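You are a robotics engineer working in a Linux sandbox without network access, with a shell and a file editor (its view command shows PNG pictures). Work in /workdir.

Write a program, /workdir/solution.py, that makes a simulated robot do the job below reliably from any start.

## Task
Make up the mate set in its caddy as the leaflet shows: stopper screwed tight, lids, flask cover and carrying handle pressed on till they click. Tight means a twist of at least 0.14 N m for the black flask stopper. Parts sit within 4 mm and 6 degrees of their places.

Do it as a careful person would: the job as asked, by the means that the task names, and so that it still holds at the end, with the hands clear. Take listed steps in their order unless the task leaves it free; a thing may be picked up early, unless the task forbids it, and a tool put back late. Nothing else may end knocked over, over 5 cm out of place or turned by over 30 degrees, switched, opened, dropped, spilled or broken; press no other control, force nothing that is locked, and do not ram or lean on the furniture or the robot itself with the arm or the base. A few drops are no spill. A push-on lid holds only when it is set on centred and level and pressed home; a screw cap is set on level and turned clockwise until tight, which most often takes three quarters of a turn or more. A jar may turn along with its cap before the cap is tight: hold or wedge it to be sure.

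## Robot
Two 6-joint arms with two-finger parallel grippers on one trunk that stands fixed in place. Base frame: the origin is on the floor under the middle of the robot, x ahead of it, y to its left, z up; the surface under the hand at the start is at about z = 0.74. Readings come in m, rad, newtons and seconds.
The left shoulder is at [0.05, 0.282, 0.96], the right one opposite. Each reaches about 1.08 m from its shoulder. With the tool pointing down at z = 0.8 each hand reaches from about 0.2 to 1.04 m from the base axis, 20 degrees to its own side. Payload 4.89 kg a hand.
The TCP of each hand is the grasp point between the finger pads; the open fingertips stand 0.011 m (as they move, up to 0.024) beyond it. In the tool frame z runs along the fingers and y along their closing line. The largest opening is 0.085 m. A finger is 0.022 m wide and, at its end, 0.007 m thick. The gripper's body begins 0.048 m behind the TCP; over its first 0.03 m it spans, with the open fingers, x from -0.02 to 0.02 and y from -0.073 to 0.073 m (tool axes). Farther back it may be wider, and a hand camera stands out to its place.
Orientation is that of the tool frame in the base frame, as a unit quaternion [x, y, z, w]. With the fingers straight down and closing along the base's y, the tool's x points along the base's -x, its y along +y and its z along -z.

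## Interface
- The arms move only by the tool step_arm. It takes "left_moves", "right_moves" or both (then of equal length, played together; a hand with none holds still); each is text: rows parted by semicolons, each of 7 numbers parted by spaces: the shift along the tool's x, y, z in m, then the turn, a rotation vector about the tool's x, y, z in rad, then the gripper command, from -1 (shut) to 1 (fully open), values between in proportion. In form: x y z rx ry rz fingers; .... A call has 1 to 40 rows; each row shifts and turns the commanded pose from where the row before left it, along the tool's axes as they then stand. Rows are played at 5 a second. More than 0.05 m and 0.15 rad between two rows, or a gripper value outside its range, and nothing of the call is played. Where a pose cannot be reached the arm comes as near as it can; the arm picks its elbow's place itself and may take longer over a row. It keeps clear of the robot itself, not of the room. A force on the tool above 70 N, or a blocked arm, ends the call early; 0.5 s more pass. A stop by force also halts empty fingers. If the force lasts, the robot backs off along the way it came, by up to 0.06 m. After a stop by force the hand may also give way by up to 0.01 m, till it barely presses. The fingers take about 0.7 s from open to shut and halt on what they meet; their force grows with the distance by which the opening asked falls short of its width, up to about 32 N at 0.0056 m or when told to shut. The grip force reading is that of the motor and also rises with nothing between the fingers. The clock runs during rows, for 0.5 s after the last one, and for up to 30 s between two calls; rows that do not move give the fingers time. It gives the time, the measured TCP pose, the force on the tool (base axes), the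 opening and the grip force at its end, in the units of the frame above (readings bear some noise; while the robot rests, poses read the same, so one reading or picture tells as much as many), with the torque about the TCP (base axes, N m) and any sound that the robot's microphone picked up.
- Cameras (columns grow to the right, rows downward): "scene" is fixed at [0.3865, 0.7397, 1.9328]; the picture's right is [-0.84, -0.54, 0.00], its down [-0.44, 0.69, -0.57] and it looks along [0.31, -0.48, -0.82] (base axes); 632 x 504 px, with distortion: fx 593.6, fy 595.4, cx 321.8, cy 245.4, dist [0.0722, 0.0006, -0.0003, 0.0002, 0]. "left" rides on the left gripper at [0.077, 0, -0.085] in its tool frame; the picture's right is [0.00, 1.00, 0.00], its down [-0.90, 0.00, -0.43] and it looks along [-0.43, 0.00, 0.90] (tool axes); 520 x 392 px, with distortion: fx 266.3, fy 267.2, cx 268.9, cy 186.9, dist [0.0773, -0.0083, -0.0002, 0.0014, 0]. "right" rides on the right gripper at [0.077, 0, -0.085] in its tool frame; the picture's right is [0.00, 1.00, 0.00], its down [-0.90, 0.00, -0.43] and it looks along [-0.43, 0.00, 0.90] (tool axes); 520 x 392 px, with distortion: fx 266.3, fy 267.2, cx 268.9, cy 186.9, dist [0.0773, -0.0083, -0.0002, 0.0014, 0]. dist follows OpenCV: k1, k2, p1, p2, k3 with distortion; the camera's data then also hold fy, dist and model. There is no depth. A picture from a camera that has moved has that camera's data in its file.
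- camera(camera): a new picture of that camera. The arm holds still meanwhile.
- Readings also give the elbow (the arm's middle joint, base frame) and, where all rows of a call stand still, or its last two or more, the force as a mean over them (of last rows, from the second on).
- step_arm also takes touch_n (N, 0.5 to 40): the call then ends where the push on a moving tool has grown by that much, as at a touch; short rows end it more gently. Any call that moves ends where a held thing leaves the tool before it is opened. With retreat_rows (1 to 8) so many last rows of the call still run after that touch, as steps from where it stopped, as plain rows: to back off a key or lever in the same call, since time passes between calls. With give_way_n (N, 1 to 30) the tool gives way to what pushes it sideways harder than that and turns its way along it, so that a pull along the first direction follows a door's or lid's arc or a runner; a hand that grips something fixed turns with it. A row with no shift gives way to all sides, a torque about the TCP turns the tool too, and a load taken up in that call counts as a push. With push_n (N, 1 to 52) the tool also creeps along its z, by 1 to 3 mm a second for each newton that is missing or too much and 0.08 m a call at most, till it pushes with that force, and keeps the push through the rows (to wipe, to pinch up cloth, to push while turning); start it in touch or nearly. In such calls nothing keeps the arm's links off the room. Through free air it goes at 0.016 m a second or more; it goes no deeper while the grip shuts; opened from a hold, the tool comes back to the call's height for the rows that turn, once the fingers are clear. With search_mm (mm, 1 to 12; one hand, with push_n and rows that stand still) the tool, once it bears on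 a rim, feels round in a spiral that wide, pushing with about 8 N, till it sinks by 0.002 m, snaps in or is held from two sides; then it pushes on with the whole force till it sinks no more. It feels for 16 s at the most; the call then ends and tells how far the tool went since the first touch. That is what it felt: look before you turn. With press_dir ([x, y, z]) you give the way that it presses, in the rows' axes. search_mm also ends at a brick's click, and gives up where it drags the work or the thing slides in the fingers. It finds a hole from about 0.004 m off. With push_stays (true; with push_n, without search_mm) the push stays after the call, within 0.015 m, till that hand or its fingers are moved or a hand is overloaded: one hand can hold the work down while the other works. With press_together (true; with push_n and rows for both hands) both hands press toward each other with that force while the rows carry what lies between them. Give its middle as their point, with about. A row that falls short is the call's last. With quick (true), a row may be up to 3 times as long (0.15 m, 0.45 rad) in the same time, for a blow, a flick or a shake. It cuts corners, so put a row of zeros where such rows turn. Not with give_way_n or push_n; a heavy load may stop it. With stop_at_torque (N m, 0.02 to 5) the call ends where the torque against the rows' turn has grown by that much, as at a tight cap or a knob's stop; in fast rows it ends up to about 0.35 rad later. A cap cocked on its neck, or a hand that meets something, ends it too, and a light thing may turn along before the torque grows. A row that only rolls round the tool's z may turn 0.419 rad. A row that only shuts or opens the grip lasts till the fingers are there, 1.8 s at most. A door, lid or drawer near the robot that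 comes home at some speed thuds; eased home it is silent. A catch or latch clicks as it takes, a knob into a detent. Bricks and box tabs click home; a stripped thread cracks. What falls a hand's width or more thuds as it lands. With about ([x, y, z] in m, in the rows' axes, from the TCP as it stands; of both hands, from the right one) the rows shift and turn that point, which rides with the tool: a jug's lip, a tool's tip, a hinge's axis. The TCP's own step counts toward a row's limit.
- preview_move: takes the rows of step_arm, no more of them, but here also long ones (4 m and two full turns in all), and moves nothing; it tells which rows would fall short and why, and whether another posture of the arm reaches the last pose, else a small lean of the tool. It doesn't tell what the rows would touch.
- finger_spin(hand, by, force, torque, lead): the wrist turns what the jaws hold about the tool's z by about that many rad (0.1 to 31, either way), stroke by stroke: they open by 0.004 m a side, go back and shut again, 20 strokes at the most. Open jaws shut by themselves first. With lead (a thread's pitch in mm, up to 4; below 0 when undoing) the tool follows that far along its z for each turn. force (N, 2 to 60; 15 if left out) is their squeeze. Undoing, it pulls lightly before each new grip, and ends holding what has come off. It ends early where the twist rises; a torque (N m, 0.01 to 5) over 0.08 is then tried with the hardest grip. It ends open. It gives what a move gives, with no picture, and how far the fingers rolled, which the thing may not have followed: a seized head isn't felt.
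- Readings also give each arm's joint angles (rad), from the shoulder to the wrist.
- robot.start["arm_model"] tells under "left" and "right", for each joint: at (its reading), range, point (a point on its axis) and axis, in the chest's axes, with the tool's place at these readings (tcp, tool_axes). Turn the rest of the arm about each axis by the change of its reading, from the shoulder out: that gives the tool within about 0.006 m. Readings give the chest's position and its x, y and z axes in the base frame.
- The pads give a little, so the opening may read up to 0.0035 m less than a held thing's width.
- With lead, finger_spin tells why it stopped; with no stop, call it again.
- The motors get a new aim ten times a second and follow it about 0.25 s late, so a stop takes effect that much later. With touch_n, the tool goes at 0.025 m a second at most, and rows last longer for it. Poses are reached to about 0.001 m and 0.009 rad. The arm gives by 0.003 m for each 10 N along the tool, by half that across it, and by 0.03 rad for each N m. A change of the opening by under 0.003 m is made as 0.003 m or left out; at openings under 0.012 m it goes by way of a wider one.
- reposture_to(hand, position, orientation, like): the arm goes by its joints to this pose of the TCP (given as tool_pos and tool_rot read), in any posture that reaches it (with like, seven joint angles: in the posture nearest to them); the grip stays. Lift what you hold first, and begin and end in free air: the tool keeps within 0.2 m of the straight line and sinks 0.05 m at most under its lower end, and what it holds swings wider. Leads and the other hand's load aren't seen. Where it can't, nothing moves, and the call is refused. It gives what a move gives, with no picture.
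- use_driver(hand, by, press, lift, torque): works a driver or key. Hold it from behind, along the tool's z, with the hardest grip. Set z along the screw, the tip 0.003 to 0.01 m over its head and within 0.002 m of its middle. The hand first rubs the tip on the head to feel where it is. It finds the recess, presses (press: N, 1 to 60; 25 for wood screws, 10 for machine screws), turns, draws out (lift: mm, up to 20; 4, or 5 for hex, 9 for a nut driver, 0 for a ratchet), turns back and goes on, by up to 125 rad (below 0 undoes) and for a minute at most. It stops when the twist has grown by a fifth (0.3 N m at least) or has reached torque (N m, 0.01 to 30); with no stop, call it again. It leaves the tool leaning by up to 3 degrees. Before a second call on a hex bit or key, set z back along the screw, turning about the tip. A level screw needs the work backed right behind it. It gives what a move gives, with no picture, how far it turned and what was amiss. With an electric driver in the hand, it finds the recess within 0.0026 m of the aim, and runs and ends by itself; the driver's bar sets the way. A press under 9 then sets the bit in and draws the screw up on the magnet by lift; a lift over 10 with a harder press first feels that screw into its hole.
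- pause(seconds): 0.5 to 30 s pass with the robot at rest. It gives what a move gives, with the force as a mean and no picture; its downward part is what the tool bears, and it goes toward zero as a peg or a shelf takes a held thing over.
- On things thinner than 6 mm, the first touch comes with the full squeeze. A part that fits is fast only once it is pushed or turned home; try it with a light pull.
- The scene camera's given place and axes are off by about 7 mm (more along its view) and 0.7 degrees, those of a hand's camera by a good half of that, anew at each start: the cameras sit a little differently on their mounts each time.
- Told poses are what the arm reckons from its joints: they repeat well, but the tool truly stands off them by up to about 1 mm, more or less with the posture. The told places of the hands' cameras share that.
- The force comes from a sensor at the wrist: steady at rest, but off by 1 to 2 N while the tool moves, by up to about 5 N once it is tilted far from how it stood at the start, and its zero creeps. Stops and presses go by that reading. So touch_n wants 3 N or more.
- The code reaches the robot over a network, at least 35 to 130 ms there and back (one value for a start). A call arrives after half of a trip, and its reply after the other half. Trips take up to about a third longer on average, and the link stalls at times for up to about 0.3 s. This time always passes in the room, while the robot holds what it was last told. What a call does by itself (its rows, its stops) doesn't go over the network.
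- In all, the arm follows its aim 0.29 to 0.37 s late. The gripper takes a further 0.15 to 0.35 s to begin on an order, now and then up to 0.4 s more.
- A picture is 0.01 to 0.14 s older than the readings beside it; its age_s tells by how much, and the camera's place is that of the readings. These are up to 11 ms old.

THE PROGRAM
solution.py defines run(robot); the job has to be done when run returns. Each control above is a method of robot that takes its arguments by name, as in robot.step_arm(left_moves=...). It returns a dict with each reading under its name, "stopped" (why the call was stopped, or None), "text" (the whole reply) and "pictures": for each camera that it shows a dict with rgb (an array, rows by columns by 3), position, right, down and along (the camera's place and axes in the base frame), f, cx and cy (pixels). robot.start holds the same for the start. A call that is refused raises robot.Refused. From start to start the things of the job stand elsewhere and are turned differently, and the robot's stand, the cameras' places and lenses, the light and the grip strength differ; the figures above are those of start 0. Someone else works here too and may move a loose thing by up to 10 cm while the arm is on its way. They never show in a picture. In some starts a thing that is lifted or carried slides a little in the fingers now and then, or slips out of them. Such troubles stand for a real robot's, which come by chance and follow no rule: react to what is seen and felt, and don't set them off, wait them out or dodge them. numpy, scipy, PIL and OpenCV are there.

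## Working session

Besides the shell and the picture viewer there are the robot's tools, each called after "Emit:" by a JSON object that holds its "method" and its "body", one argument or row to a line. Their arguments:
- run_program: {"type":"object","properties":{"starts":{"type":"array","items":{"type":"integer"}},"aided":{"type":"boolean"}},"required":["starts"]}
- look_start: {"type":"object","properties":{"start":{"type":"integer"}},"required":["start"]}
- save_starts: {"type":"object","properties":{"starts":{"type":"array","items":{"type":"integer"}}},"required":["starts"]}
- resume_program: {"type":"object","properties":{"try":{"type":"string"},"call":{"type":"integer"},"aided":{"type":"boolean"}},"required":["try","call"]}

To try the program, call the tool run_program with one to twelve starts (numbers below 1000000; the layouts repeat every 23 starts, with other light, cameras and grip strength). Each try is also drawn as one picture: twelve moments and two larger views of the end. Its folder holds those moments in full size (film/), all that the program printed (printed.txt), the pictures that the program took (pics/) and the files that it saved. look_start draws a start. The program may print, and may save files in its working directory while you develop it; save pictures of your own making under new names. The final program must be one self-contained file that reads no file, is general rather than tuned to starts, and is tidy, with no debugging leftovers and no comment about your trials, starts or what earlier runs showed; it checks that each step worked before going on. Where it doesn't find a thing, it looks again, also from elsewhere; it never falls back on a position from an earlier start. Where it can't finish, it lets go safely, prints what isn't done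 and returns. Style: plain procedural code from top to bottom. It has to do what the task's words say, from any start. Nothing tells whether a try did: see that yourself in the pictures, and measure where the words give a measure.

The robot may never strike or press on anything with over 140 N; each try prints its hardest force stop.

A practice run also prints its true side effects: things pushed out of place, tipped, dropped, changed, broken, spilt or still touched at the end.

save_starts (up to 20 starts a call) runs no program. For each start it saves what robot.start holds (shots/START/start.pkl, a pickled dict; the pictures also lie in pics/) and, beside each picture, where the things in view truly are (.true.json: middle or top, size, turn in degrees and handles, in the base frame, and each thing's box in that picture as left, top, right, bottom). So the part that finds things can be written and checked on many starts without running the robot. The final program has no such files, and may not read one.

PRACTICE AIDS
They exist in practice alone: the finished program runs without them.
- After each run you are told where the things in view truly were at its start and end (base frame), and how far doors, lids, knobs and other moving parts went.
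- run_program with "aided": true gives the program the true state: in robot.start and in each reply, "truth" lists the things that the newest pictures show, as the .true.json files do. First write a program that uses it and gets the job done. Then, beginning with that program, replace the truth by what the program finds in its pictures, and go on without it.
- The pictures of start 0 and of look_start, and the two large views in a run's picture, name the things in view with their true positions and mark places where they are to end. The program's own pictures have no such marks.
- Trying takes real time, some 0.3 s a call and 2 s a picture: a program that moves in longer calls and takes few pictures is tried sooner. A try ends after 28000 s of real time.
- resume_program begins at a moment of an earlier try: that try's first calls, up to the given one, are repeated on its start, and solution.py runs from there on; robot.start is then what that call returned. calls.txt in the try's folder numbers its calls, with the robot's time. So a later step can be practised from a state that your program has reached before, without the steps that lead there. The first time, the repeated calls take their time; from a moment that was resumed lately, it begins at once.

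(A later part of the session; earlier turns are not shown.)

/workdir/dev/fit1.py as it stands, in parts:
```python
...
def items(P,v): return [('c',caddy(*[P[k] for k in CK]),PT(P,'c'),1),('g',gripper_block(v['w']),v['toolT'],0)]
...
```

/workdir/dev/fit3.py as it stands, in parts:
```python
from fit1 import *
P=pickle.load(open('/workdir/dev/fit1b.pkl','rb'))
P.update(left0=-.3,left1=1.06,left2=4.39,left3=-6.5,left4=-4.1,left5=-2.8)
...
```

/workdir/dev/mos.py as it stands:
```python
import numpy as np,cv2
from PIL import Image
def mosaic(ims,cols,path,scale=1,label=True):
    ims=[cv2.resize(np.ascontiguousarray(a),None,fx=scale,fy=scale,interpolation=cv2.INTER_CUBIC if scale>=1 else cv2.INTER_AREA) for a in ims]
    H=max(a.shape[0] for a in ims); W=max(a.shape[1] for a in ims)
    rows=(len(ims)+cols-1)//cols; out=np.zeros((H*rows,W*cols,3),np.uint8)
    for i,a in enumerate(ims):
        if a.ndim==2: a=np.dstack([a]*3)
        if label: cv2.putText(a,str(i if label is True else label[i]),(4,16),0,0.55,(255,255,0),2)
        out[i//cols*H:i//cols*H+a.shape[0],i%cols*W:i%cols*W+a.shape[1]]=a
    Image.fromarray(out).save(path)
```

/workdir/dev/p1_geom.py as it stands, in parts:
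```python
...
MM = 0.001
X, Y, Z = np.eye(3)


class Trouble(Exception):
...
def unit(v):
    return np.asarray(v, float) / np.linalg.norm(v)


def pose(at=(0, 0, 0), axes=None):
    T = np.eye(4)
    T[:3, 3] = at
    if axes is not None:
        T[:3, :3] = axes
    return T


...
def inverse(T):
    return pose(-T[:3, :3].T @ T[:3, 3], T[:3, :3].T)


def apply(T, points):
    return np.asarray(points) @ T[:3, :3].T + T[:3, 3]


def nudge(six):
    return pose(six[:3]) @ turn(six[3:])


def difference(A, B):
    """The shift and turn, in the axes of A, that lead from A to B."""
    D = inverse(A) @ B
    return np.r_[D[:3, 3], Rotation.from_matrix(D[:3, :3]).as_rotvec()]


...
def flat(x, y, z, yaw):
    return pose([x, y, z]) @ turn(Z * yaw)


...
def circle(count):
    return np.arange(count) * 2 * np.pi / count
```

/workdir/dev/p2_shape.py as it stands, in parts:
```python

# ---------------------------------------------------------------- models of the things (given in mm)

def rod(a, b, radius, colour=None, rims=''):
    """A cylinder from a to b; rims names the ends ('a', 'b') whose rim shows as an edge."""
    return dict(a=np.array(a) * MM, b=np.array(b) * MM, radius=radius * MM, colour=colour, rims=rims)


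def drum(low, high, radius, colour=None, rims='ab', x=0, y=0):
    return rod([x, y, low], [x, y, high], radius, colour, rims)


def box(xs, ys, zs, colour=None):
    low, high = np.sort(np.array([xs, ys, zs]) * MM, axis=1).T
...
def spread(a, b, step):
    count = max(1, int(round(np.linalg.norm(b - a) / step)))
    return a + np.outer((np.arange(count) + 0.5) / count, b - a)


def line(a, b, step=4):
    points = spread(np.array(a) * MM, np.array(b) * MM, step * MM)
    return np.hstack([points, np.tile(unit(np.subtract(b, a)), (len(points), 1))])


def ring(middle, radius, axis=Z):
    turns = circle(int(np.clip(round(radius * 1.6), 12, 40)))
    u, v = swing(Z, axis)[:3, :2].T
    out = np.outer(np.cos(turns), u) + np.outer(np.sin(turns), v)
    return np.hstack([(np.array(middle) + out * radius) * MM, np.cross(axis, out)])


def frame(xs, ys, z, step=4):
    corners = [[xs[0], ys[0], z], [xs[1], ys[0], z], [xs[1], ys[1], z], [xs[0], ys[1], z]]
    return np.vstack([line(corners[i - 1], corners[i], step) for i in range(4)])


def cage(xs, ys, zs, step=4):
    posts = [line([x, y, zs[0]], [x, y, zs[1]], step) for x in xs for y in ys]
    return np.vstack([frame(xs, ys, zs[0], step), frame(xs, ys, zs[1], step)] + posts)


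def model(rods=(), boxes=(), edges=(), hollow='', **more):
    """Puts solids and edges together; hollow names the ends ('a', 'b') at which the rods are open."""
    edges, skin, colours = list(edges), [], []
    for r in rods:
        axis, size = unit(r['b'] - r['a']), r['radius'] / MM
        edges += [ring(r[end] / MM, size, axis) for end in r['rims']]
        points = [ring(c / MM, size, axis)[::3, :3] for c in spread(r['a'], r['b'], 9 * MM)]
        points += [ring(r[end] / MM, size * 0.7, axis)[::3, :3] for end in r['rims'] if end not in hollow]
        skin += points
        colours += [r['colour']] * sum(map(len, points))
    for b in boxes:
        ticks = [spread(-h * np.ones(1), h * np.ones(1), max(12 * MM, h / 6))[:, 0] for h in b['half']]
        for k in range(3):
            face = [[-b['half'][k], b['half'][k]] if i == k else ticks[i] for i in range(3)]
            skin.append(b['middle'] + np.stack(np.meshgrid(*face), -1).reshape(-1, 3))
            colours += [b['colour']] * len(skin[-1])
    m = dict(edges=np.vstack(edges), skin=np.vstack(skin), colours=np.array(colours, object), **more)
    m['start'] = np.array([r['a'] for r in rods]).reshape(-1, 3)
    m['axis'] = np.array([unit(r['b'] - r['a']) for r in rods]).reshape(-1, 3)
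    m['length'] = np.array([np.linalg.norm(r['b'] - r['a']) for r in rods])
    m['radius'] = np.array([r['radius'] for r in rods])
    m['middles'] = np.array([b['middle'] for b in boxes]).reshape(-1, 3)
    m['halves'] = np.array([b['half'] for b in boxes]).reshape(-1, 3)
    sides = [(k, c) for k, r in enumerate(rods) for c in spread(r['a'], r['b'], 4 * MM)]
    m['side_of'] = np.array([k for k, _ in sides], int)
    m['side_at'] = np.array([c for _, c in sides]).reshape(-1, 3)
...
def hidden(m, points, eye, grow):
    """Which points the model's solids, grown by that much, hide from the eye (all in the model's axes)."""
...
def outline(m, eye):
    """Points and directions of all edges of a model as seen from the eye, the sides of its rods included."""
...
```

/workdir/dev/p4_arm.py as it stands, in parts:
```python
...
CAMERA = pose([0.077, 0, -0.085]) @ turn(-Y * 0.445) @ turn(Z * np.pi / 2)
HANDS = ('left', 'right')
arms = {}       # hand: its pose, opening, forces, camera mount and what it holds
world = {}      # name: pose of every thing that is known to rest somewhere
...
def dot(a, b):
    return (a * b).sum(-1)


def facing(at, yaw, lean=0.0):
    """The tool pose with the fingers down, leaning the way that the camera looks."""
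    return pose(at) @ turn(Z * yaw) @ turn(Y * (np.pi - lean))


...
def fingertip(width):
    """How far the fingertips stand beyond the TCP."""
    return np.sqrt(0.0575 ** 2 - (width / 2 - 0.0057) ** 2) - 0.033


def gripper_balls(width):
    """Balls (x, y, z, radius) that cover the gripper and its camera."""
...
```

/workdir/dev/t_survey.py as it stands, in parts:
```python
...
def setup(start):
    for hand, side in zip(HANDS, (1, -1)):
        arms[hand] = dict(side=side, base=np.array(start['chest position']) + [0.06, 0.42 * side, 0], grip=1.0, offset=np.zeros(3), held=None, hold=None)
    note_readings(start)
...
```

View /workdir/v/a.png

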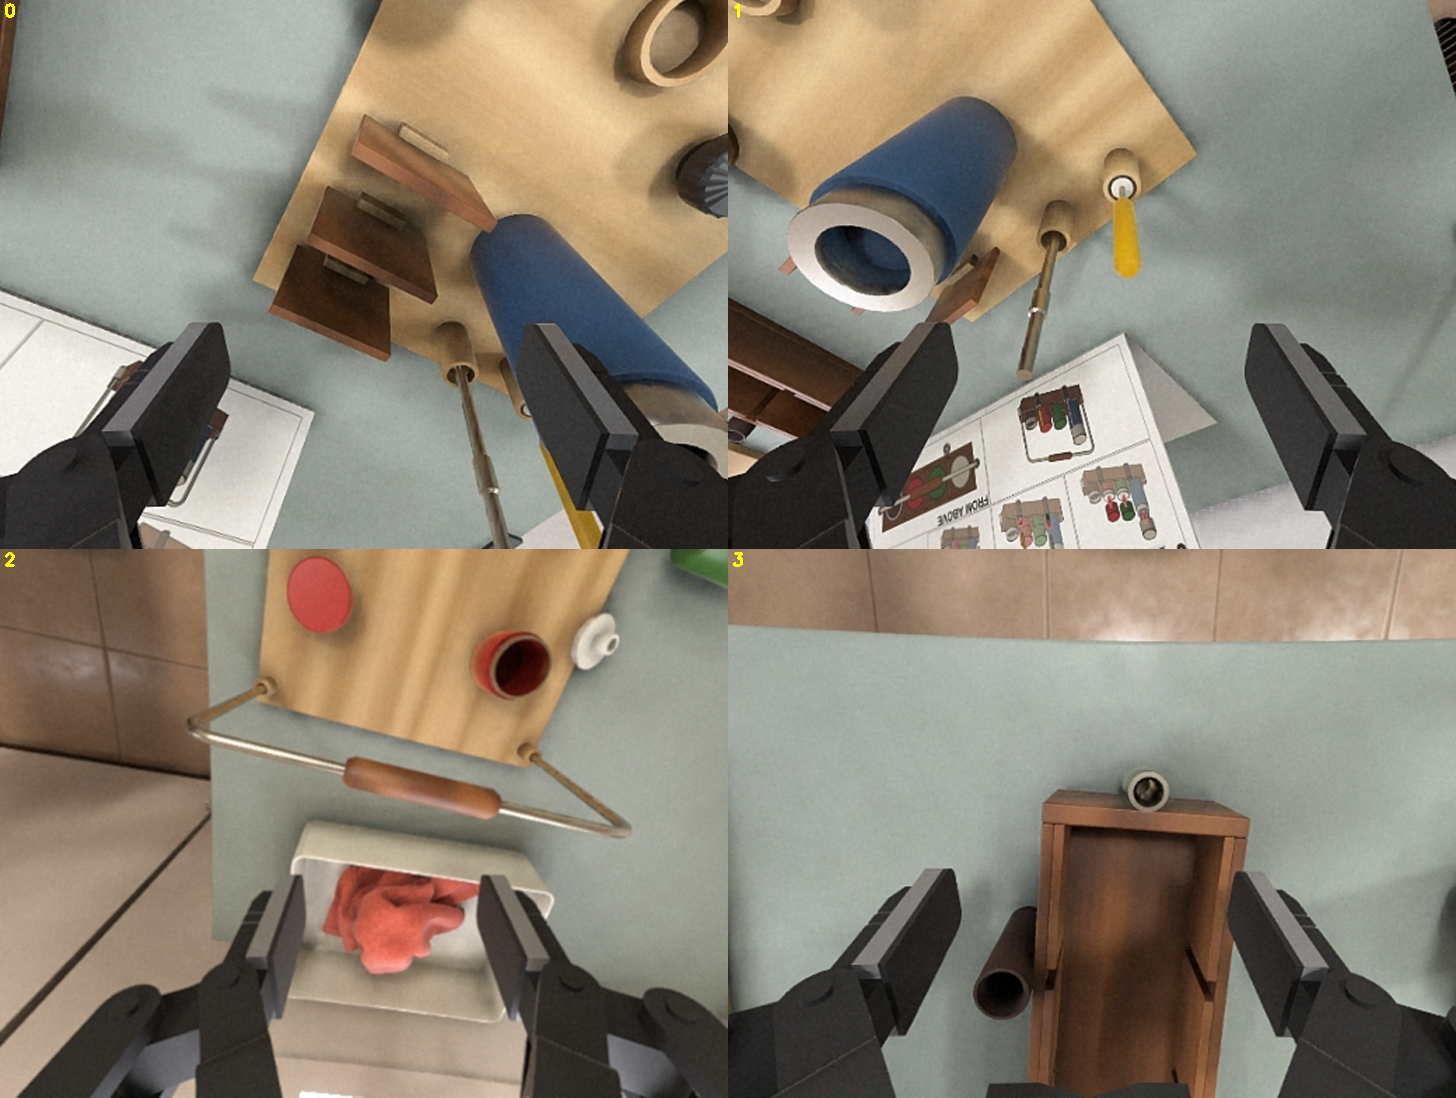

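```bash
cd /workdir/dev; python - <<'EOF'
s=open('p2_shape.py').read()
# hollow ends are given per rod, skins carry numbers of colours
a=s.index("def model("); b=s.index("    m['start']")
s=s[:a]+'''def model(rods=(), boxes=(), edges=(), **more):
    """Puts solids and edges together. The skin is a set of points on the solids, each with its colour."""
    edges, skin, colours = [np.zeros((0, 6))] + list(edges), [np.zeros((0, 3))], []
    for r in rods:
        axis, size = unit(r['b'] - r['a']), r['radius'] / MM
        edges += [ring(r[end] / MM, size, axis) for end in r['rims']]
        points = [ring(c / MM, size, axis)[k % 3::3, :3] for k, c in enumerate(spread(r['a'], r['b'], 9 * MM))]
        points += [ring(r[end] / MM, size * k, axis)[::3, :3] for end in r['caps'] for k in (0.4, 0.8)]
        skin += points
        colours += [r['colour']] * sum(map(len, points))
    for b in boxes:
        ticks = [spread(-h * np.ones(1), h * np.ones(1), max(12 * MM, h / 6))[:, 0] for h in b['half']]
        for k in range(3):
            face = [[-b['half'][k], b['half'][k]] if i == k else ticks[i] for i in range(3)]
            skin.append(b['middle'] + np.stack(np.meshgrid(*face), -1).reshape(-1, 3))
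            colours += [b['colour']] * len(skin[-1])
    m = dict(edges=np.vstack(edges), skin=np.vstack(skin), colours=np.array(colours, str), **more)
'''+s[b:]
s=s.replace('''def rod(a, b, radius, colour=None, rims=''):
    """A cylinder from a to b; rims names the ends ('a', 'b') whose rim shows as an edge."""
    return dict(a=np.array(a) * MM, b=np.array(b) * MM, radius=radius * MM, colour=colour, rims=rims)


def drum(low, high, radius, colour=None, rims='ab', x=0, y=0):
    return rod([x, y, low], [x, y, high], radius, colour, rims)


def box(xs, ys, zs, colour=None):''','''def rod(a, b, radius, colour='', rims='', caps=''):
    """A cylinder from a to b. Of its ends ('a', 'b'), rims names those that show an edge and caps the closed ones."""
    return dict(a=np.array(a) * MM, b=np.array(b) * MM, radius=radius * MM, colour=colour, rims=rims, caps=caps)


def drum(low, high, radius, colour='', rims='ab', caps='', x=0, y=0):
    return rod([x, y, low], [x, y, high], radius, colour, rims, caps)


def box(xs, ys, zs, colour=''):''')
open('p2_shape.py','w').write(s)
EOF
cat > p3_parts.py <<'EOF'


# ---------------------------------------------------------------- the set and its surroundings

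BOTH = (1, -1)
DIVIDERS = ('divider 1', 'divider 2', 'divider 3')
POURERS = ('pourer 1', 'pourer 2')


def caddy_model():
    slots = (-68, 0, 68)
    walls = [box((-140.6, 140.6), (31 * s, 40 * s), (0, 46), 'brown') for s in BOTH]
    walls += [box((133 * s, 140.6 * s), (-40, 40), (0, 46), 'brown') for s in BOTH]
    tubes = [drum(3, 56, 10.6, 'dark', 'b', x=68 * s, y=-50) for s in BOTH]
    tubes += [drum(15, 46, 7.8, 'steel', 'b', x=147.8 * s) for s in BOTH]
    edges = [cage((-140.6, 140.6), (-39.8, 39.8), (0, 46)), frame((-133, 133), (-31, 31), 46)]
    edges += [ring([68 * s, -50, 56], 9.1) for s in BOTH] + [ring([147.8 * s, 0, 46], 5.6) for s in BOTH]
    edges += [line([x + 4.5 * k, 31.5 * s, 46], [x + 4.5 * k, 34.5 * s, 46], 1.5) for x in slots for k in BOTH for s in BOTH]
    return model(tubes, walls + [box((-133, 133), (-31, 31), (0, 6), 'brown')], edges, kind='caddy', size=0.04)


def left_board_model():
    stands = [drum(0, 38, 11.5, 'pine', 'b', x=115, y=y) for y in (20, 80)] + [drum(0, 15, 17.5, 'pine', 'b', x=-90)]
    cleats = [box((x + 3.5 * s, x + 9 * s), (-90, -60), (0, 10), 'pine') for x in (15, 60, 105) for s in BOTH]
    return model(stands, [box((-140, 140), (-125, 125), (-11, 0), 'pine')] + cleats,
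                 [frame((-140, 140), (-125, 125), 0)], kind='board', size=0.12)


def right_board_model():
    stands = [drum(0, 28, 8.5, 'pine', 'b', x=148 * s, y=-100) for s in BOTH]
    return model(stands, [box((-160, 160), (-120, 120), (-11, 0), 'pine')],
                 [frame((-160, 160), (-120, 120), 0)], kind='board', size=0.12)


def handle_model():
    rods = [rod([148 * s, 0, 0], [148 * s, 0, 188], 4, 'steel') for s in BOTH]
    rods += [rod([148 * s, 0, 188], [133 * s, 0, 203], 4, 'steel') for s in BOTH]
    rods += [rod([133 * s, 0, 203], [50 * s, 0, 203], 4, 'steel') for s in BOTH]
    return model(rods + [rod([-50, 0, 203], [50, 0, 203], 11, 'brown', 'ab')], kind='arch', size=0.01)


def tin_model(colour):
    return model([drum(0, 64.5, 27.6, colour, caps='a'), drum(64.5, 76, 25, 'steel', 'b')],
                 edges=[ring([0, 0, 76], 22.7)], kind='round', size=0.027, colour=colour)


def cap_model(radius, height, colour):
    return model([drum(0, height, radius, colour, caps='b')], edges=[ring([0, 0, 0], radius - 2.5)],
                 kind='round', size=0.02, colour=colour)


MODELS = {
    'table': model(boxes=[box((600, 1400), (-1000, 1000), (-50, 0))]),
    'unseen': model(boxes=[box((600, 1400), (-1000, 1000), (0, 260))]),
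    'beyond': model(boxes=[box((-200, 240), (-450, -150), (-11, 110))]),
    'leaflet': model(boxes=[box((0, 4), (-210, 210), (0, 297), 'white')],
                     edges=[cage((0, 0.1), (-210, 210), (0, 297), 10)], kind='leaflet', size=0.1, colour='white'),
    'left board': dict(left_board_model(), colour='pine'),
    'right board': dict(right_board_model(), colour='pine'),
    'caddy': dict(caddy_model(), colour='brown'),
    'flask': model([drum(0, 128, 27.6, 'blue', caps='a'), drum(128, 142, 24.2, 'steel', 'b')],
                   edges=[ring([0, 0, 142], 15.7)], kind='round', size=0.027, colour='blue'),
    'green tin': tin_model('green'),
    'red tin': tin_model('red'),
    'mate': model([drum(0, 66, 27.6, 'brown', 'a', 'a'), drum(66, 80, 28.2, 'steel')],
                  edges=[ring([0, 0, 80], 23.7)], kind='round', size=0.027, colour='brown'),
    'stopper': model([drum(0, 14, 12, 'black', 'a', 'a'), drum(14, 28.5, 20, 'black', caps='ab')],
                     kind='round', size=0.014, colour='black'),
    'green lid': cap_model(28.5, 36, 'green'),
    'red lid': cap_model(28.5, 36, 'red'),
    'cover': cap_model(28, 40, 'steel'),
    'straw': model([drum(0, 150, 3.3, 'steel', 'b')], kind='round', size=0.003, colour='steel'),
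    'brush': model([drum(0, 40, 6.5, 'white'), drum(40, 60, 1, 'steel', ''), drum(60, 123, 5.8, 'yellow', '')],
                   kind='round', size=0.005, colour='yellow'),
    'handle': dict(handle_model(), colour='brown'),
}
MODELS.update(dict.fromkeys(DIVIDERS, model(
    boxes=[box((-3, 3), (-34.3, 34.3), (0, 66), 'brown')], edges=[cage((-3, 3), (-34.3, 34.3), (0, 66))],
    kind='plate', size=0.01, colour='brown')))
MODELS.update(dict.fromkeys(POURERS, model(
    [drum(0, 8.2, 20.4, 'white', 'a'), drum(8.2, 10.5, 24.4, 'white', 'b', 'b'), drum(10.5, 26, 8.8, 'white', 'b')],
    edges=[ring([0, 0, 26], 5.7)], kind='round', size=0.014, colour='white')))
EOF
cat > p5_see.py <<'EOF'


# ---------------------------------------------------------------- pictures

def make_view(hand, picture):
    """A picture with everything that is needed to draw the models into it."""
    arm = arms[hand]
    u, _, v = np.linalg.svd(np.column_stack([picture['right'], picture['down'], picture['along']]))
    tool = pose(picture['position'], u @ v) @ inverse(CAMERA)
    balls = gripper_balls(arm['width'])
    balls = balls[balls[:, 3] < 0.015]
    view = dict(hand=hand, tool=tool, width=arm['width'], balls=np.c_[apply(tool, balls[:, :3]), balls[:, 3]],
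                focus=np.array([picture['f'], picture['fy']]), middle=np.array([picture['cx'], picture['cy']]),
                bend=picture['dist'], loads={a['held']: a['at'] @ a['hold'] for a in arms.values() if a['held']},
                image=cv2.GaussianBlur(picture['rgb'].astype(np.float32), (0, 0), 0.6))
    return view


def camera_of(view):
    return view['tool'] @ CAMERA @ nudge(arms[view['hand']]['mount'])


def pixels(view, points):
    """Where points, given in the camera's axes, lie in the picture."""
    flatly = points[..., :2] / np.maximum(points[..., 2:], 0.01)
    x, y = flatly[..., 0], flatly[..., 1]
    r = np.minimum(x * x + y * y, 3)
    k1, k2, p1, p2 = view['bend'][:4]
    skew = np.stack([2 * p1 * x * y + p2 * (r + 2 * x * x), p1 * (r + 2 * y * y) + 2 * p2 * x * y], -1)
    return (flatly * (1 + k1 * r + k2 * r * r)[..., None] + skew) * view['focus'] + view['middle']


def in_frame(view, spots):
    height, width = view['image'].shape[:2]
    return (spots[..., 0] > 4) & (spots[..., 1] > 4) & (spots[..., 0] < width - 5) & (spots[..., 1] < height - 20)


def in_sight(view, points, things):
    """Which points of the room the view shows, with the fingers and the things (name: pose) in the way."""
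    camera = camera_of(view)
    eye, local = camera[:3, 3], apply(inverse(camera), points)
    seen = in_frame(view, pixels(view, local)) & (local[:, 2] > 0.03)
    which = np.flatnonzero(seen)
    if not len(which):
        return seen
    far = np.linalg.norm(points[which] - eye, axis=1, keepdims=True)
    rays = (points[which] - eye) / far

    def passes(middles, radii):
        along = np.clip(rays @ (middles - eye).T, 0, far)
        return dot(middles - eye, middles - eye) - 2 * along * (rays @ (middles - eye).T) + along ** 2 < radii ** 2

    free = ~passes(view['balls'][:, :3], view['balls'][:, 3] + 0.0015).any(1)
    for name, T in things.items():
        m = MODELS[name]
        near = np.flatnonzero(free & passes(apply(T, m['centre'][None]), m['reach'])[:, 0]) if 'kind' in m else []
        if len(near):
            free[near] = ~hidden(m, apply(inverse(T), points[which[near]]), apply(inverse(T), eye), -0.0003)
    seen[which] = free
    return seen


def edge_marks(view, m, T, things):
    """The visible edge points of a model: where they are in the room and the picture, and the edges' normals there."""
    camera = camera_of(view)
    points, ways, real = outline(m, apply(inverse(T), camera[:3, 3]))
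    if things is not None:
        real &= in_sight(view, apply(T, points), things)
    points, ways = points[real], ways[real]
    local = apply(inverse(camera) @ T, points)
    spots = pixels(view, local)
    ahead = pixels(view, apply(inverse(camera) @ T, points + ways * 1e-4)) - spots
    length = np.linalg.norm(ahead, axis=1)
    keep = length * local[:, 2] / view['focus'][0] > 0.25e-4
    return apply(T, points[keep]), spots[keep], ahead[keep, ::-1] * [1, -1] / length[keep, None]


def nearest_edges(view, spots, normals, span):
    """How far along its normal each spot lies from an edge of the picture, and how clear that edge is (0 to 1)."""
    if not len(spots):
        return np.zeros(0), np.zeros(0)
    ticks = np.arange(-span - 1, span + 1.01, 0.5)
    across = spots[:, None] + normals[:, None] * ticks[:, None]
    profile = 0
    for shift in (-1.5, 0, 1.5):
        grid = (across + normals[:, None, ::-1] * [-shift, shift]).astype(np.float32)
        profile = profile + cv2.remap(view['image'], grid, None, cv2.INTER_LINEAR, borderMode=cv2.BORDER_REPLICATE) / 3
    slope = np.linalg.norm(profile[:, 2:] - profile[:, :-2], axis=2)
    before, here, after = slope[:, :-2], slope[:, 1:-1], slope[:, 2:]
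    merit = ((here >= after) & (here > before)) * np.sqrt(here) * np.exp(-0.5 * (ticks[2:-2] / span) ** 2)
    best = np.arange(len(spots)), merit.argmax(1)
    a, b, c = before[best], here[best], after[best]
    offsets = ticks[2:-2][best[1]] + np.clip(0.25 * (a - c) / np.minimum(a - 2 * b + c, -1e-6), -0.25, 0.25)
    return offsets, (merit[best] > 0) * b * b / (b * b + 100)


def pads_model(width):
    """The edges of the finger pads, which stand at known places in every picture of a hand."""
    tip, half, edges = fingertip(width) / MM, width / 2 / MM, []
    for s in BOTH:
        edges += [line([x, s * (half + y), tip - 35], [x, s * (half + y), tip - 6], 3)
                  for x, y in ((11, 1.6), (11, 6.75), (-10.75, 0))]
        edges += [line([11, s * (half + 2.3), tip - z], [11, s * (half + 6.2), tip - z], 1) for z in (1.6, 37.9)]
        edges.append(line([-5, s * half, tip - 0.6], [5, s * half, tip - 0.6], 2))
    return model(edges=edges)


def fit(views, priors, spans=(6, 3, 2), mounts=()):
    """Moves things till their edges meet those of the pictures, and returns their poses.

    priors gives for each name a pose, the axes in which it may be off, and by how much (three shifts, three turns).
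    The camera mounts of the hands in mounts are corrected along with them.
    """
    names = list(priors) + list(mounts)
    frames = {name: pose(apply(T, MODELS[name]['centre']), axes[:3, :3]) for name, (T, axes, _) in priors.items()}
    stiffness = np.concatenate([priors[name][2] for name in priors] + [MOUNT_PLAY] * len(mounts)) ** -2.0
    state = np.concatenate([np.zeros(6)] * len(priors) + [arms[hand]['mount'] for hand in mounts]).reshape(-1, 6)

    def poses():
        return {name: F @ nudge(state[k]) @ inverse(F) @ priors[name][0] for k, (name, F) in enumerate(frames.items())}

    for span in spans:
        rows, misses, weights, now = [], [], [], poses()
        for view in views:
            camera, calibrating = camera_of(view), view['hand'] in mounts
            marks = {name: edge_marks(view, MODELS[name], T, {**world, **view['loads'], **now}) for name, T in now.items()}
            if calibrating:
                marks['pads'] = edge_marks(view, pads_model(view['width']), view['tool'], None)
            for name, (points, spots, normals) in marks.items():
                offsets, clear = nearest_edges(view, spots, normals, span)
                local = apply(inverse(camera), points)
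                pull = np.c_[normals, -dot(normals, local[:, :2]) / local[:, 2]] * view['focus'][0] / local[:, 2:]
                row = np.zeros((len(points), len(names), 6))
                if name in frames:
                    own = pull @ camera[:3, :3].T @ frames[name][:3, :3]
                    row[:, names.index(name)] = np.c_[own, np.cross(apply(inverse(frames[name]), points) - state[names.index(name), :3], own)]
                if calibrating:
                    row[:, names.index(view['hand'])] = -np.c_[pull, np.cross(local, pull)]
                rows.append(row.reshape(len(points), 6 * len(names)))
                misses.append(offsets)
                weights.append(clear)
        rows, misses, weights = np.vstack(rows), np.concatenate(misses), np.concatenate(weights)
        step = np.zeros(state.size)
        for width in (1, 0.6, 0.4, 0.3, 0.3):
            weighted = rows.T * weights / (1 + ((misses - rows @ step) / (span * width)) ** 2) ** 2
            step = np.linalg.solve(weighted @ rows + np.diag(stiffness), weighted @ misses - stiffness * state.ravel())
        state += step.reshape(-1, 6)
        for hand in mounts:
            arms[hand]['mount'] = state[names.index(hand)].copy()
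    return poses()


MOUNT_PLAY = np.array([0.005, 0.005, 0.005, 0.012, 0.012, 0.012])
FLAT = np.array([0.02, 0.02, 0.0003, 0.001, 0.001, 0.2])
FREE = np.array([0.01, 0.01, 0.01, 0.3, 0.3, 0.3])


def sum_at(chart, spots):
    spots = np.rint(spots).astype(int)
    return chart[np.clip(spots[..., 1], 0, chart.shape[0] - 1), np.clip(spots[..., 0], 0, chart.shape[1] - 1)]


def ridges(view, blur):
    """For eight directions of the normal, how clear an edge there is near each pixel."""
    if ('ridges', blur) not in view:
        gx, gy = (cv2.Sobel(view['image'], cv2.CV_32F, *d) / 8 for d in ((1, 0), (0, 1)))
        xx, xy, yy = dot(gx, gx), dot(gx, gy), dot(gy, gy)
        clear, normal = (xx + yy) / (xx + yy + 100), 0.5 * np.arctan2(2 * xy, xx - yy)
        layers = [cv2.GaussianBlur(clear * np.cos(normal - a / 2) ** 16, (0, 0), blur) for a in circle(8).astype(np.float32)]
        view['ridges', blur] = np.dstack(layers) * blur / 1.2
    return view['ridges', blur]


def ridge_support(view, spots, normals, blur):
    layer = np.rint(np.arctan2(normals[:, 1], normals[:, 0]) * 8 / np.pi).astype(int) % 8
    chart = ridges(view, blur)
    x, y = (np.clip(np.rint(spots[..., k]).astype(int), 0, chart.shape[1 - k] - 1) for k in (0, 1))
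    return np.minimum(chart[y, x, layer], 1)


def find_mount(hand, views):
    """Finds from the finger pads where the camera sits on the hand."""
    arms[hand]['mount'] = np.zeros(6)
    ticks = np.arange(-14, 14.1, 1) * MM
    shifts = np.stack(np.meshgrid(ticks, ticks, ticks[::2]), -1).reshape(-1, 3)
    support = 0
    for view in views:
        points, _, normals = edge_marks(view, pads_model(view['width']), view['tool'], None)
        local = apply(inverse(camera_of(view)), points[::2])
        support = support + ridge_support(view, pixels(view, local - shifts[:, None]), normals[::2], 1.5).mean(1)
    arms[hand]['mount'][:3] = shifts[support.argmax()]
    fit(views, {}, (3, 2, 2), [hand])
EOF
cat > lab.py <<'EOF'
# dev helpers: load the sources and saved surveys
import pickle,sys,time,glob,json
sys.path.insert(0,'/workdir/dev'); sys.path.insert(0,'/workdir')
for f in sorted(glob.glob('/workdir/dev/p[0-9]_*.py')): exec(compile(open(f).read(),f,'exec'))
from mos import mosaic
import os
def truth(i):
    d={}
    for c in ['scene','left','right']:
        for t in json.load(open(f'/workdir/shots/{i%23}/pics/000_{c}.true.json'))['things']: d[(t['name'],tuple(t['centre']))]=t
    return list(d.values())
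SHORT={'mate caddy':'caddy','caddy divider':'divider','slim blue flask':'flask','small wooden mate':'mate','steel mate straw':'straw','straw brush':'brush','green yerba tin':'green tin','red sugar tin':'red tin','white pourer':'pourer','black flask stopper':'stopper','steel flask cover':'cover','green tin lid':'green lid','red tin lid':'red lid'}
SURV=[23,24,25,27,29,30,33,34,35,43,44,45]
def load(n):
    D=pickle.load(open(f'/workdir/runs/008_start{n}/views.pkl','rb')); world.clear()
    for hand,side in zip(HANDS,(1,-1)):
        arms[hand]=dict(side=side,base=np.array([0.06,0.42*side,0.96]),grip=1.0,offset=np.zeros(3),held=None,hold=None,mount=np.zeros(6),width=0.085,at=facing([0.5,0.5*side,1.1],0),white=None)
    world['table']=pose([0,0,0.74]); V=[]
    for p in D['views'][1:]:
        arms[p['hand']]['width']=p['w']; V.append(make_view(p['hand'],p))
    return V
def overlay(v,things=None,scale=2,crop=None,pads=True):
    im=cv2.resize(np.clip(v['image'],0,255).astype(np.uint8),None,fx=scale,fy=scale,interpolation=cv2.INTER_CUBIC)
    al={**world,**v['loads'],**(things or {})}; S=[]
    for name,T in (things or al).items():
        if 'kind' in MODELS[name]: S.append(edge_marks(v,MODELS[name],T,al)[1])
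    if pads: S.append(edge_marks(v,pads_model(v['width']),v['tool'],None)[1])
    S=np.vstack(S)
    for u in S: cv2.circle(im,tuple(np.round(((u+0.5)*scale-0.5)*16).astype(int)),11,(0,255,255),-1,cv2.LINE_AA,4)
    if crop=='auto' and len(S):
        a=np.maximum(S.min(0)-12,0)*scale; b=(S.max(0)+12)*scale; im=im[int(a[1]):int(b[1]),int(a[0]):int(b[0])]
    elif crop and crop!='auto': im=im[int(crop[1]*scale):int(crop[3]*scale),int(crop[0]*scale):int(crop[2]*scale)]
    return im
def show(ims,cols=2,path='a',label=True): mosaic(ims,cols,f'/workdir/v/{path}.png',label=label)
np.set_printoptions(precision=1,suppress=True,linewidth=170)
EOF
cat > x1.py <<'EOF'
exec(open('/workdir/dev/lab.py').read())
out={}
for n in SURV:
    V=load(n); t0=time.time()
    for h in HANDS: find_mount(h,[v for v in V if v['hand']==h][1:4])
    m0={h:arms[h]['mount'].copy() for h in HANDS}
    tr=truth(n); d=sorted([t for t in tr if 'divider' in t['name']],key=lambda t:t['centre'][0])[1]
    LB=flat(*d['centre'][:2],0.751,np.radians(d['yaw']))@pose([-0.06,0.075,0])
    c=[t for t in tr if t['name']=='mate caddy'][0]; C=flat(*c['centre'][:2],0.74,np.radians(c['yaw']))@pose([0,0.0105,0])
    P={'left board':LB,'caddy':C}
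    for k,x in zip(DIVIDERS,(15,60,105)): P[k]=LB@pose([x*MM,-0.075,0])
    for t in tr:
        k=SHORT[t['name']]
        if k=='pourer': k='pourer 2' if 'pourer 1' in P else 'pourer 1'
        if k in MODELS and k not in P and not t['tilt']: P[k]=pose(np.array(t['centre'])-Z*t['size'][2]/2)
    world.update(P)
    Q=fit(V,{k:(T,np.eye(4),FLAT) for k,T in P.items() if k not in('straw','brush')},(8,6,4,3,2,2),HANDS); world.update(Q)
    print(n,'%.1fs'%(time.time()-t0),*[m0[h]*1000 for h in HANDS],'->',*[arms[h]['mount']*1000 for h in HANDS])
    print('     ',*[(k[:7],difference(P[k],Q[k])[:2]*1000) for k in ('caddy','left board','mate','red lid','green tin') if k in Q])
    out[n]=(dict(world),{h:arms[h]['mount'] for h in HANDS})
    if n==34: show([overlay(V[i],scale=1.5) for i in (0,3,6,9)])
pickle.dump(out,open('x1.pkl','wb'))
EOF
python x1.py | sed 's/array//g'
```

```text
23 3.5s [-0.8  2.  -2.  12.2 -0.3  2.2] [-2.9  0.3  1.1  7.7  3.1  3.8] -> [-1.1  1.8 -3.   3.2  1.5  1.5] [-2.5 -1.6  3.5 -4.   0.8  7.6]
      ('caddy', ([ 0.7, -0.9])) ('left bo', ([ 5.6, -0.7])) ('mate', ([ 0.6, -0.8])) ('red lid', ([-0.6,  1.7]))
24 3.1s [-1.4  0.9  8.9  5.8 -2.   2.3] [-3.9 -2.3 -0.1  7.7 -1.  -2.6] -> [-1.   0.1  8.9 -6.6 -4.5  5. ] [-3.7 -3.3  0.5 -3.2 -2.3 -0.7]
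      ('caddy', ([1.6, 0.7])) ('left bo', ([ 3.8, -0.7])) ('mate', ([-0.9, -0.2])) ('green t', ([-1.6, -1.3]))
25 3.1s [ 1.1 -0.2 -1.7 10.7  2.9  0.7] [ 3.2  0.4 -3.1 10.5  5.2  3.5] -> [ 0.7 -1.3 -1.6 -1.9  5.3 -1.9] [ 2.6 -0.8 -2.8 -2.9  8.3 -1.1]
      ('caddy', ([1.2, 1.6])) ('left bo', ([ 3.5, -1.8])) ('mate', ([-1. , -1.6])) ('red lid', ([ 0.2, -2. ]))
27 2.4s [ 0.5 -0.5 -2.5  6.  -0.5  2.9] [-4.6  2.6  2.  10.1  0.1 -1.8] -> [ 0.4 -0.9 -2.8 -0.6 -0.1  2.7] [-4.5  2.1  2.3  5.4 -0.7 -1.2]
      ('caddy', ([ 0.4, -0.7])) ('left bo', ([ 4.8, -2. ])) ('mate', ([ 0.8, -1.3])) ('red lid', ([ 0.1, -0.5])) ('green t', ([ 0.5, -0.3]))
29 3.0s [ 0.4  0.   8.3 11.1 -1.4  3.3] [-0.7  4.8 -4.8  3.2  4.   0.2] -> [ 0.4  0.1  7.   2.9 -2.2  3.4] [-0.6  4.1 -4.3 -3.9  3.5  2.8]
      ('caddy', ([-0.1,  0.5])) ('left bo', ([ 5.2, -0.9])) ('mate', ([ 0.7, -0.4])) ('red lid', ([-0.8,  0.7]))
30 2.7s [-3.7  3.   8.4 13.4 -3.6  2.8] [-2.1  0.6 -2.8 10.3  1.2 -4.9] -> [-3.7  3.1  6.7  3.4 -2.9  3.3] [-1.8 -0.3 -2.3  0.4 -0.3 -3.2]
      ('caddy', ([-0.4,  0.2])) ('left bo', ([5.8, 0. ])) ('mate', ([ 0.6, -0.1]))
33 2.6s [ 2.   1.8 -9.3 13.6 -1.2 -0.4] [ 2.1  3.8 -6.7  7.3  0.9 -6.9] -> [  1.8   1.3 -10.6   0.8  -0.1  -2. ] [ 2.   2.8 -6.  -1.8  1.6 -7.2]
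      ('caddy', ([-1. ,  1.1])) ('left bo', ([ 5.1, -0.4])) ('mate', ([ 0.4, -0.2])) ('red lid', ([0.7, 0.7])) ('green t', ([0.9, 1. ]))
34 2.2s [ 0.   3.1 -2.6  6.9  5.7  5. ] [-4.3 -3.2 -4.3 11.2 -4.5  0.3] -> [-0.2  2.3 -2.2 -2.6  6.9  3.8] [-4.3 -4.3 -3.7 -0.7 -4.8  0.2]
      ('caddy', ([-0.5, -0.2])) ('left bo', ([ 4.9, -0. ])) ('mate', ([-0.1,  0.2])) ('red lid', ([-0.6, -0.6]))
35 2.8s [-1.  -0.7  5.8 10.  -0.2 -4.3] [-2.1  3.6 -4.8  5.5 -8.5 -1.2] -> [-1.1 -1.3  5.9  1.9  0.8 -4.4] [ -1.8   2.7  -4.4  -4.4 -10.6  -0.1]
      ('caddy', ([-1.3, -0.1])) ('left bo', ([5.1, 1.4])) ('mate', ([0.8, 2. ])) ('green t', ([-0. , -0.6]))
43 2.5s [ 1.6  3.3 -3.1  4.8 -2.  -4.3] [-3.1  0.8 -0.   3.8  3.   1.3] -> [  1.5   1.9  -3.3 -12.6  -1.3  -6.1] [ -3.1  -0.8   0.7 -13.7   2.6   1.9]
      ('caddy', ([0.5, 0. ])) ('left bo', ([ 4.7, -1. ])) ('mate', ([-0.2, -1. ])) ('red lid', ([-0.3, -0. ])) ('green t', ([0.2, 0.4]))
44 2.5s [-1.  -3.9  0.2  4.   3.4  6. ] [0.8 0.2 5.  7.  2.2 1.3] -> [-1.4 -4.4 -0.3 -7.   6.1  3.5] [ 0.4 -0.7  5.6 -3.4  4.2 -1.6]
      ('caddy', ([1.1, 0.4])) ('left bo', ([5.1, 0.8])) ('mate', ([-0.2,  0.5])) ('red lid', ([ 1. , -0.3])) ('green t', ([1.5, 0. ]))
45 2.6s [-2.1  2.7  6.5 10.2  1.4 -6.2] [-2.  -0.7  0.3  1.7 -6.3 -2.9] -> [-2.2  2.   6.5  1.1  2.  -6.8] [-2.1 -1.1  0.7 -3.4 -5.8 -4.4]
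      ('caddy', ([ 0.2, -0.1])) ('left bo', ([4.8, 0. ])) ('mate', ([-0.7,  0.6])) ('green t', ([ 0.3, -0.5]))
```

```bash
cd /workdir/dev; cat > x2.py <<'EOF'
exec(open('/workdir/dev/lab.py').read())
import collections
R=pickle.load(open('x1.pkl','rb')); S=collections.defaultdict(list); 
for n in SURV:
    V=load(n); world.update(R[n][0]); refs=[]
    for h in HANDS: arms[h]['mount']=R[n][1][h]
    g=np.stack(np.meshgrid(np.arange(0.63,1.0,0.01),np.arange(-0.3,0.45,0.01),[0.74]),-1).reshape(-1,3)
    for v in V:
        Ci=inverse(camera_of(v)); im=v['image']
        c=sum_at(im,pixels(v,apply(Ci,g[in_sight(v,g,world)])))+1
        c=c[(abs(np.log(c[:,0]/c[:,2]))<0.25)&(c.min(1)>50)]; ref=np.median(c,0); refs.append(ref)
        S['table'].append(c[::20]/ref)
        for k,T in world.items():
            m=MODELS[k]
            if 'kind' not in m: continue
            P=apply(T,m['skin']); ok=in_sight(v,P,world)
            for col in set(m['colours']):
                o=ok&(m['colours']==col)
                if o.any(): S[col+(' '+k[:5] if col in('brown','steel') else '')].append((sum_at(im,pixels(v,apply(Ci,P[o])))+1)/ref)
    refs=np.array(refs); 
    if n<31: print(n,refs[:,1].round(),(refs[:,0]/refs[:,1]*100).round(),(refs[:,2]/refs[:,1]*100).round())
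np.set_printoptions(precision=2)
for k,l in sorted(S.items()):
    c=np.vstack(l); L=np.log(c.mean(1)); u=np.log(c[:,0]/c[:,1]); w=np.log(c[:,2]/c[:,1]); q=(5,20,50,80,95)
    print('%-12s'%k,'L',np.percentile(L,q),'R/G',np.percentile(u,q),'B/G',np.percentile(w,q))
EOF
python x2.py
```

```text
23 [155. 134. 151. 137. 135. 138. 166. 151. 142. 162. 150. 160.] [95. 96. 95. 95. 96. 95. 96. 95. 97. 96. 95. 96.] [94. 94. 95. 94. 95. 95. 95. 95. 96. 95. 95. 96.]
24 [189. 198. 208. 193. 198. 214. 175. 183. 177. 170. 171. 180.] [103. 103. 102. 103. 103. 103. 105. 105. 105. 105. 105. 105.] [90. 90. 89. 91. 92. 90. 90. 91. 92. 91. 89. 91.]
25 [164. 160. 148. 163. 141. 142. 157. 160. 152. 173. 164. 175.] [103. 103. 103. 103. 103. 103.  96.  96.  95.  96.  96.  96.] [93. 93. 92. 93. 93. 92. 96. 97. 98. 96. 96. 96.]
27 [133. 138. 129. 133. 127. 133. 171. 168. 152. 197. 174. 174.] [96. 96. 95. 96. 96. 96. 95. 95. 96. 96. 95. 95.] [98. 98. 97. 98. 97. 98. 99. 99. 99. 99. 99. 99.]
29 [168. 146. 162. 168. 164. 169. 149. 166. 129. 141. 156. 144.] [101. 101.  99. 101. 101. 101.  98.  98. 100.  98.  98.  98.] [92. 92. 92. 92. 92. 93. 95. 95. 95. 95. 95. 95.]
30 [179. 179. 199. 163. 155. 171. 138. 147. 140. 145. 142. 156.] [102. 102. 102. 102. 102. 102. 105. 105. 107. 105. 106. 106.] [90. 89. 89. 90. 91. 90. 89. 90. 92. 89. 89. 89.]
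black        L [-1.51 -1.22 -0.91 -0.56 -0.38] R/G [0.02 0.05 0.09 0.22 0.26] B/G [-0.33 -0.24 -0.02  0.02  0.04]
blue         L [-1.04 -0.87 -0.68 -0.46 -0.28] R/G [-0.25 -0.17 -0.02  0.13  0.18] B/G [-0.13 -0.02  0.14  0.28  0.34]
brown caddy  L [-1.58 -1.2  -0.87 -0.52 -0.31] R/G [0.23 0.35 0.44 0.53 0.61] B/G [-0.6  -0.43 -0.29 -0.18 -0.09]
brown divid  L [-1.24 -0.99 -0.74 -0.47 -0.3 ] R/G [0.29 0.34 0.4  0.46 0.52] B/G [-0.52 -0.45 -0.37 -0.31 -0.24]
brown mate   L [-1.19 -0.99 -0.68 -0.38 -0.19] R/G [0.13 0.25 0.31 0.42 0.49] B/G [-0.57 -0.45 -0.34 -0.25 -0.08]
dark         L [-1.8  -1.5  -1.22 -0.86 -0.49] R/G [0.06 0.12 0.27 0.35 0.41] B/G [-0.24 -0.16 -0.09 -0.03 -0.  ]
green        L [-1.   -0.79 -0.57 -0.37 -0.19] R/G [-0.36 -0.27 -0.08  0.1   0.18] B/G [-0.75 -0.66 -0.48 -0.35 -0.23]
pine         L [-0.75 -0.46 -0.12  0.05  0.15] R/G [0.14 0.21 0.24 0.27 0.33] B/G [-0.41 -0.35 -0.3  -0.26 -0.18]
red          L [-0.92 -0.63 -0.41 -0.26 -0.11] R/G [0.37 0.49 0.72 1.04 1.13] B/G [-0.37 -0.29 -0.19 -0.03  0.02]
steel brush  L [-0.48 -0.39 -0.25 -0.09  0.04] R/G [0.08 0.11 0.14 0.18 0.22] B/G [-0.32 -0.2  -0.14 -0.1  -0.07]
steel caddy  L [-1.26 -0.78 -0.48 -0.3  -0.09] R/G [0.01 0.03 0.09 0.28 0.43] B/G [-0.37 -0.21 -0.1  -0.05 -0.02]
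steel cover  L [-0.71 -0.47 -0.29 -0.06  0.31] R/G [0.05 0.11 0.19 0.27 0.31] B/G [-0.46 -0.35 -0.2  -0.07  0.02]
steel flask  L [-0.97 -0.78 -0.61 -0.45 -0.14] R/G [0.01 0.06 0.13 0.19 0.22] B/G [-0.22 -0.15 -0.07  0.01  0.08]
steel green  L [-0.82 -0.71 -0.57 -0.44 -0.22] R/G [-0.06 -0.    0.08  0.15  0.21] B/G [-0.5  -0.42 -0.32 -0.21 -0.13]
steel mate   L [-0.55 -0.43 -0.31 -0.09  0.16] R/G [0.04 0.1  0.19 0.25 0.3 ] B/G [-0.37 -0.28 -0.18 -0.08 -0.01]
steel red t  L [-0.77 -0.59 -0.48 -0.34 -0.15] R/G [0.16 0.32 0.44 0.53 0.62] B/G [-0.36 -0.28 -0.2  -0.11 -0.03]
steel straw  L [-0.95 -0.61 -0.4  -0.25 -0.08] R/G [0.05 0.1  0.21 0.29 0.33] B/G [-0.48 -0.4  -0.25 -0.1  -0.05]
table        L [-0.38 -0.13  0.    0.06  0.12] R/G [-0.01 -0.01 -0.    0.01  0.02] B/G [-0.03 -0.01 -0.    0.01  0.02]
white        L [-0.2   0.11  0.29  0.41  0.47] R/G [-0.01  0.03  0.06  0.11  0.19] B/G [-0.17 -0.05  0.01  0.03  0.06]
yellow       L [-0.51 -0.38 -0.24 -0.13 -0.03] R/G [0.1  0.17 0.26 0.32 0.34] B/G [-1.62 -1.24 -0.72 -0.37 -0.18]
```

```bash
cd /workdir/dev; python - <<'EOF'
s=open('p2_shape.py').read()
a=s.index("def model("); b=s.index("    m['start']")
s=s[:a]+'''def model(rods=(), boxes=(), edges=(), **more):
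    """Puts solids and edges together. The skin is a set of points on the solids, each with a normal and a colour."""
    edges, patches = [np.zeros((0, 6))] + list(edges), [(np.zeros((0, 3)), Z, '')]
    for r in rods:
        axis, size = unit(r['b'] - r['a']), r['radius'] / MM
        edges += [ring(r[end] / MM, size, axis) for end in r['rims']]
        for k, middle in enumerate(spread(r['a'], r['b'], 9 * MM)):
            points = ring(middle / MM, size, axis)[k % 3::3, :3]
            patches.append((points, (points - middle) / r['radius'], r['colour']))
        patches += [(ring(r[end] / MM, size * k, axis)[::2, :3], axis if end == 'b' else -axis, r['colour'])
                    for end in r['caps'] for k in (0.4, 0.8)]
    for b in boxes:
        ticks = [spread(-h * np.ones(1), h * np.ones(1), max(12 * MM, h / 6))[:, 0] for h in b['half']]
        for k, sign in np.ndindex(3, 2):
            face = [b['half'][k] * BOTH[sign] if i == k else ticks[i] for i in range(3)]
            points = b['middle'] + np.stack(np.meshgrid(*face), -1).reshape(-1, 3)
            patches.append((points, np.eye(3)[k] * BOTH[sign], b['colour']))
    m = dict(more, edges=np.vstack(edges), skin=np.vstack([points for points, _, _ in patches]))
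    m['normals'] = np.vstack([normals + 0 * points for points, normals, _ in patches])
    m['colours'] = np.array([COLOURS.index(colour) for points, _, colour in patches for _ in points], int)
'''+s[b:]
s=s.replace("(given in mm)\n","(given in mm)\n\nCOLOURS = ['table', 'pine', 'brown', 'blue', 'green', 'red', 'yellow', 'white', 'black', 'steel', 'dark', '']\n\n",1)
open('p2_shape.py','w').write(s)
s=open('p3_parts.py').read().replace("BOTH = (1, -1)\n",""); open('p3_parts.py','w').write(s)
s=open('p1_geom.py').read().replace("X, Y, Z = np.eye(3)\n","X, Y, Z = np.eye(3)\nBOTH = (1, -1)\n"); open('p1_geom.py','w').write(s)
s=open('x2.py').read()
s=s.replace("ok=in_sight(v,P,world)","e=camera_of(v)[:3,3]-P; ok=in_sight(v,P,world)&(dot(m['normals']@T[:3,:3].T,e)>0.45*np.linalg.norm(e,axis=1))").replace("S[col+(' '+k[:5] if col in('brown','steel') else '')]","S[COLOURS[col]+(' '+k[:5] if k in('cover','mate') else '')]").replace("if n<31:","if 0:")
open('x2.py','w').write(s)
EOF
python x2.py
```

```text
black        L [-1.51 -1.21 -0.95 -0.6  -0.4 ] R/G [0.03 0.05 0.08 0.12 0.23] B/G [-0.24 -0.04  0.01  0.03  0.05]
blue         L [-1.16 -0.98 -0.87 -0.76 -0.64] R/G [-0.28 -0.24 -0.19 -0.11  0.08] B/G [0.06 0.25 0.3  0.34 0.37]
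brown        L [-1.48 -1.17 -0.83 -0.43 -0.27] R/G [0.32 0.38 0.44 0.51 0.6 ] B/G [-0.6  -0.45 -0.31 -0.21 -0.13]
brown mate   L [-1.39 -1.21 -1.06 -0.94 -0.85] R/G [0.33 0.39 0.45 0.49 0.52] B/G [-0.62 -0.54 -0.42 -0.33 -0.22]
dark         L [-1.93 -1.63 -1.4  -1.21 -1.07] R/G [0.16 0.26 0.32 0.36 0.41] B/G [-0.2  -0.16 -0.12 -0.07 -0.03]
green        L [-1.1  -0.87 -0.53 -0.26 -0.14] R/G [-0.38 -0.34 -0.27 -0.17  0.03] B/G [-0.76 -0.7  -0.56 -0.35 -0.24]
pine         L [-0.69 -0.37 -0.05  0.07  0.16] R/G [0.16 0.21 0.23 0.26 0.31] B/G [-0.39 -0.34 -0.3  -0.27 -0.23]
red          L [-1.06 -0.72 -0.35 -0.19  0.03] R/G [0.52 0.74 1.01 1.09 1.15] B/G [-0.39 -0.21 -0.03  0.01  0.07]
steel        L [-0.97 -0.67 -0.48 -0.33 -0.16] R/G [0.06 0.11 0.2  0.28 0.41] B/G [-0.44 -0.35 -0.21 -0.11 -0.06]
steel cover  L [-0.78 -0.42 -0.17  0.13  0.36] R/G [0.04 0.07 0.13 0.19 0.31] B/G [-0.46 -0.17 -0.09 -0.03  0.08]
steel mate   L [-0.56 -0.49 -0.41 -0.32 -0.21] R/G [0.08 0.11 0.16 0.25 0.3 ] B/G [-0.39 -0.29 -0.16 -0.11 -0.06]
table        L [-0.38 -0.13  0.    0.06  0.12] R/G [-0.01 -0.01 -0.    0.01  0.02] B/G [-0.03 -0.01 -0.    0.01  0.02]
white        L [-0.04  0.24  0.37  0.44  0.5 ] R/G [-0.02  0.02  0.05  0.07  0.1 ] B/G [-0.05  0.    0.02  0.05  0.07]
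yellow       L [-0.53 -0.41 -0.31 -0.2  -0.13] R/G [0.21 0.26 0.31 0.33 0.35] B/G [-1.69 -1.51 -1.18 -0.77 -0.45]
```

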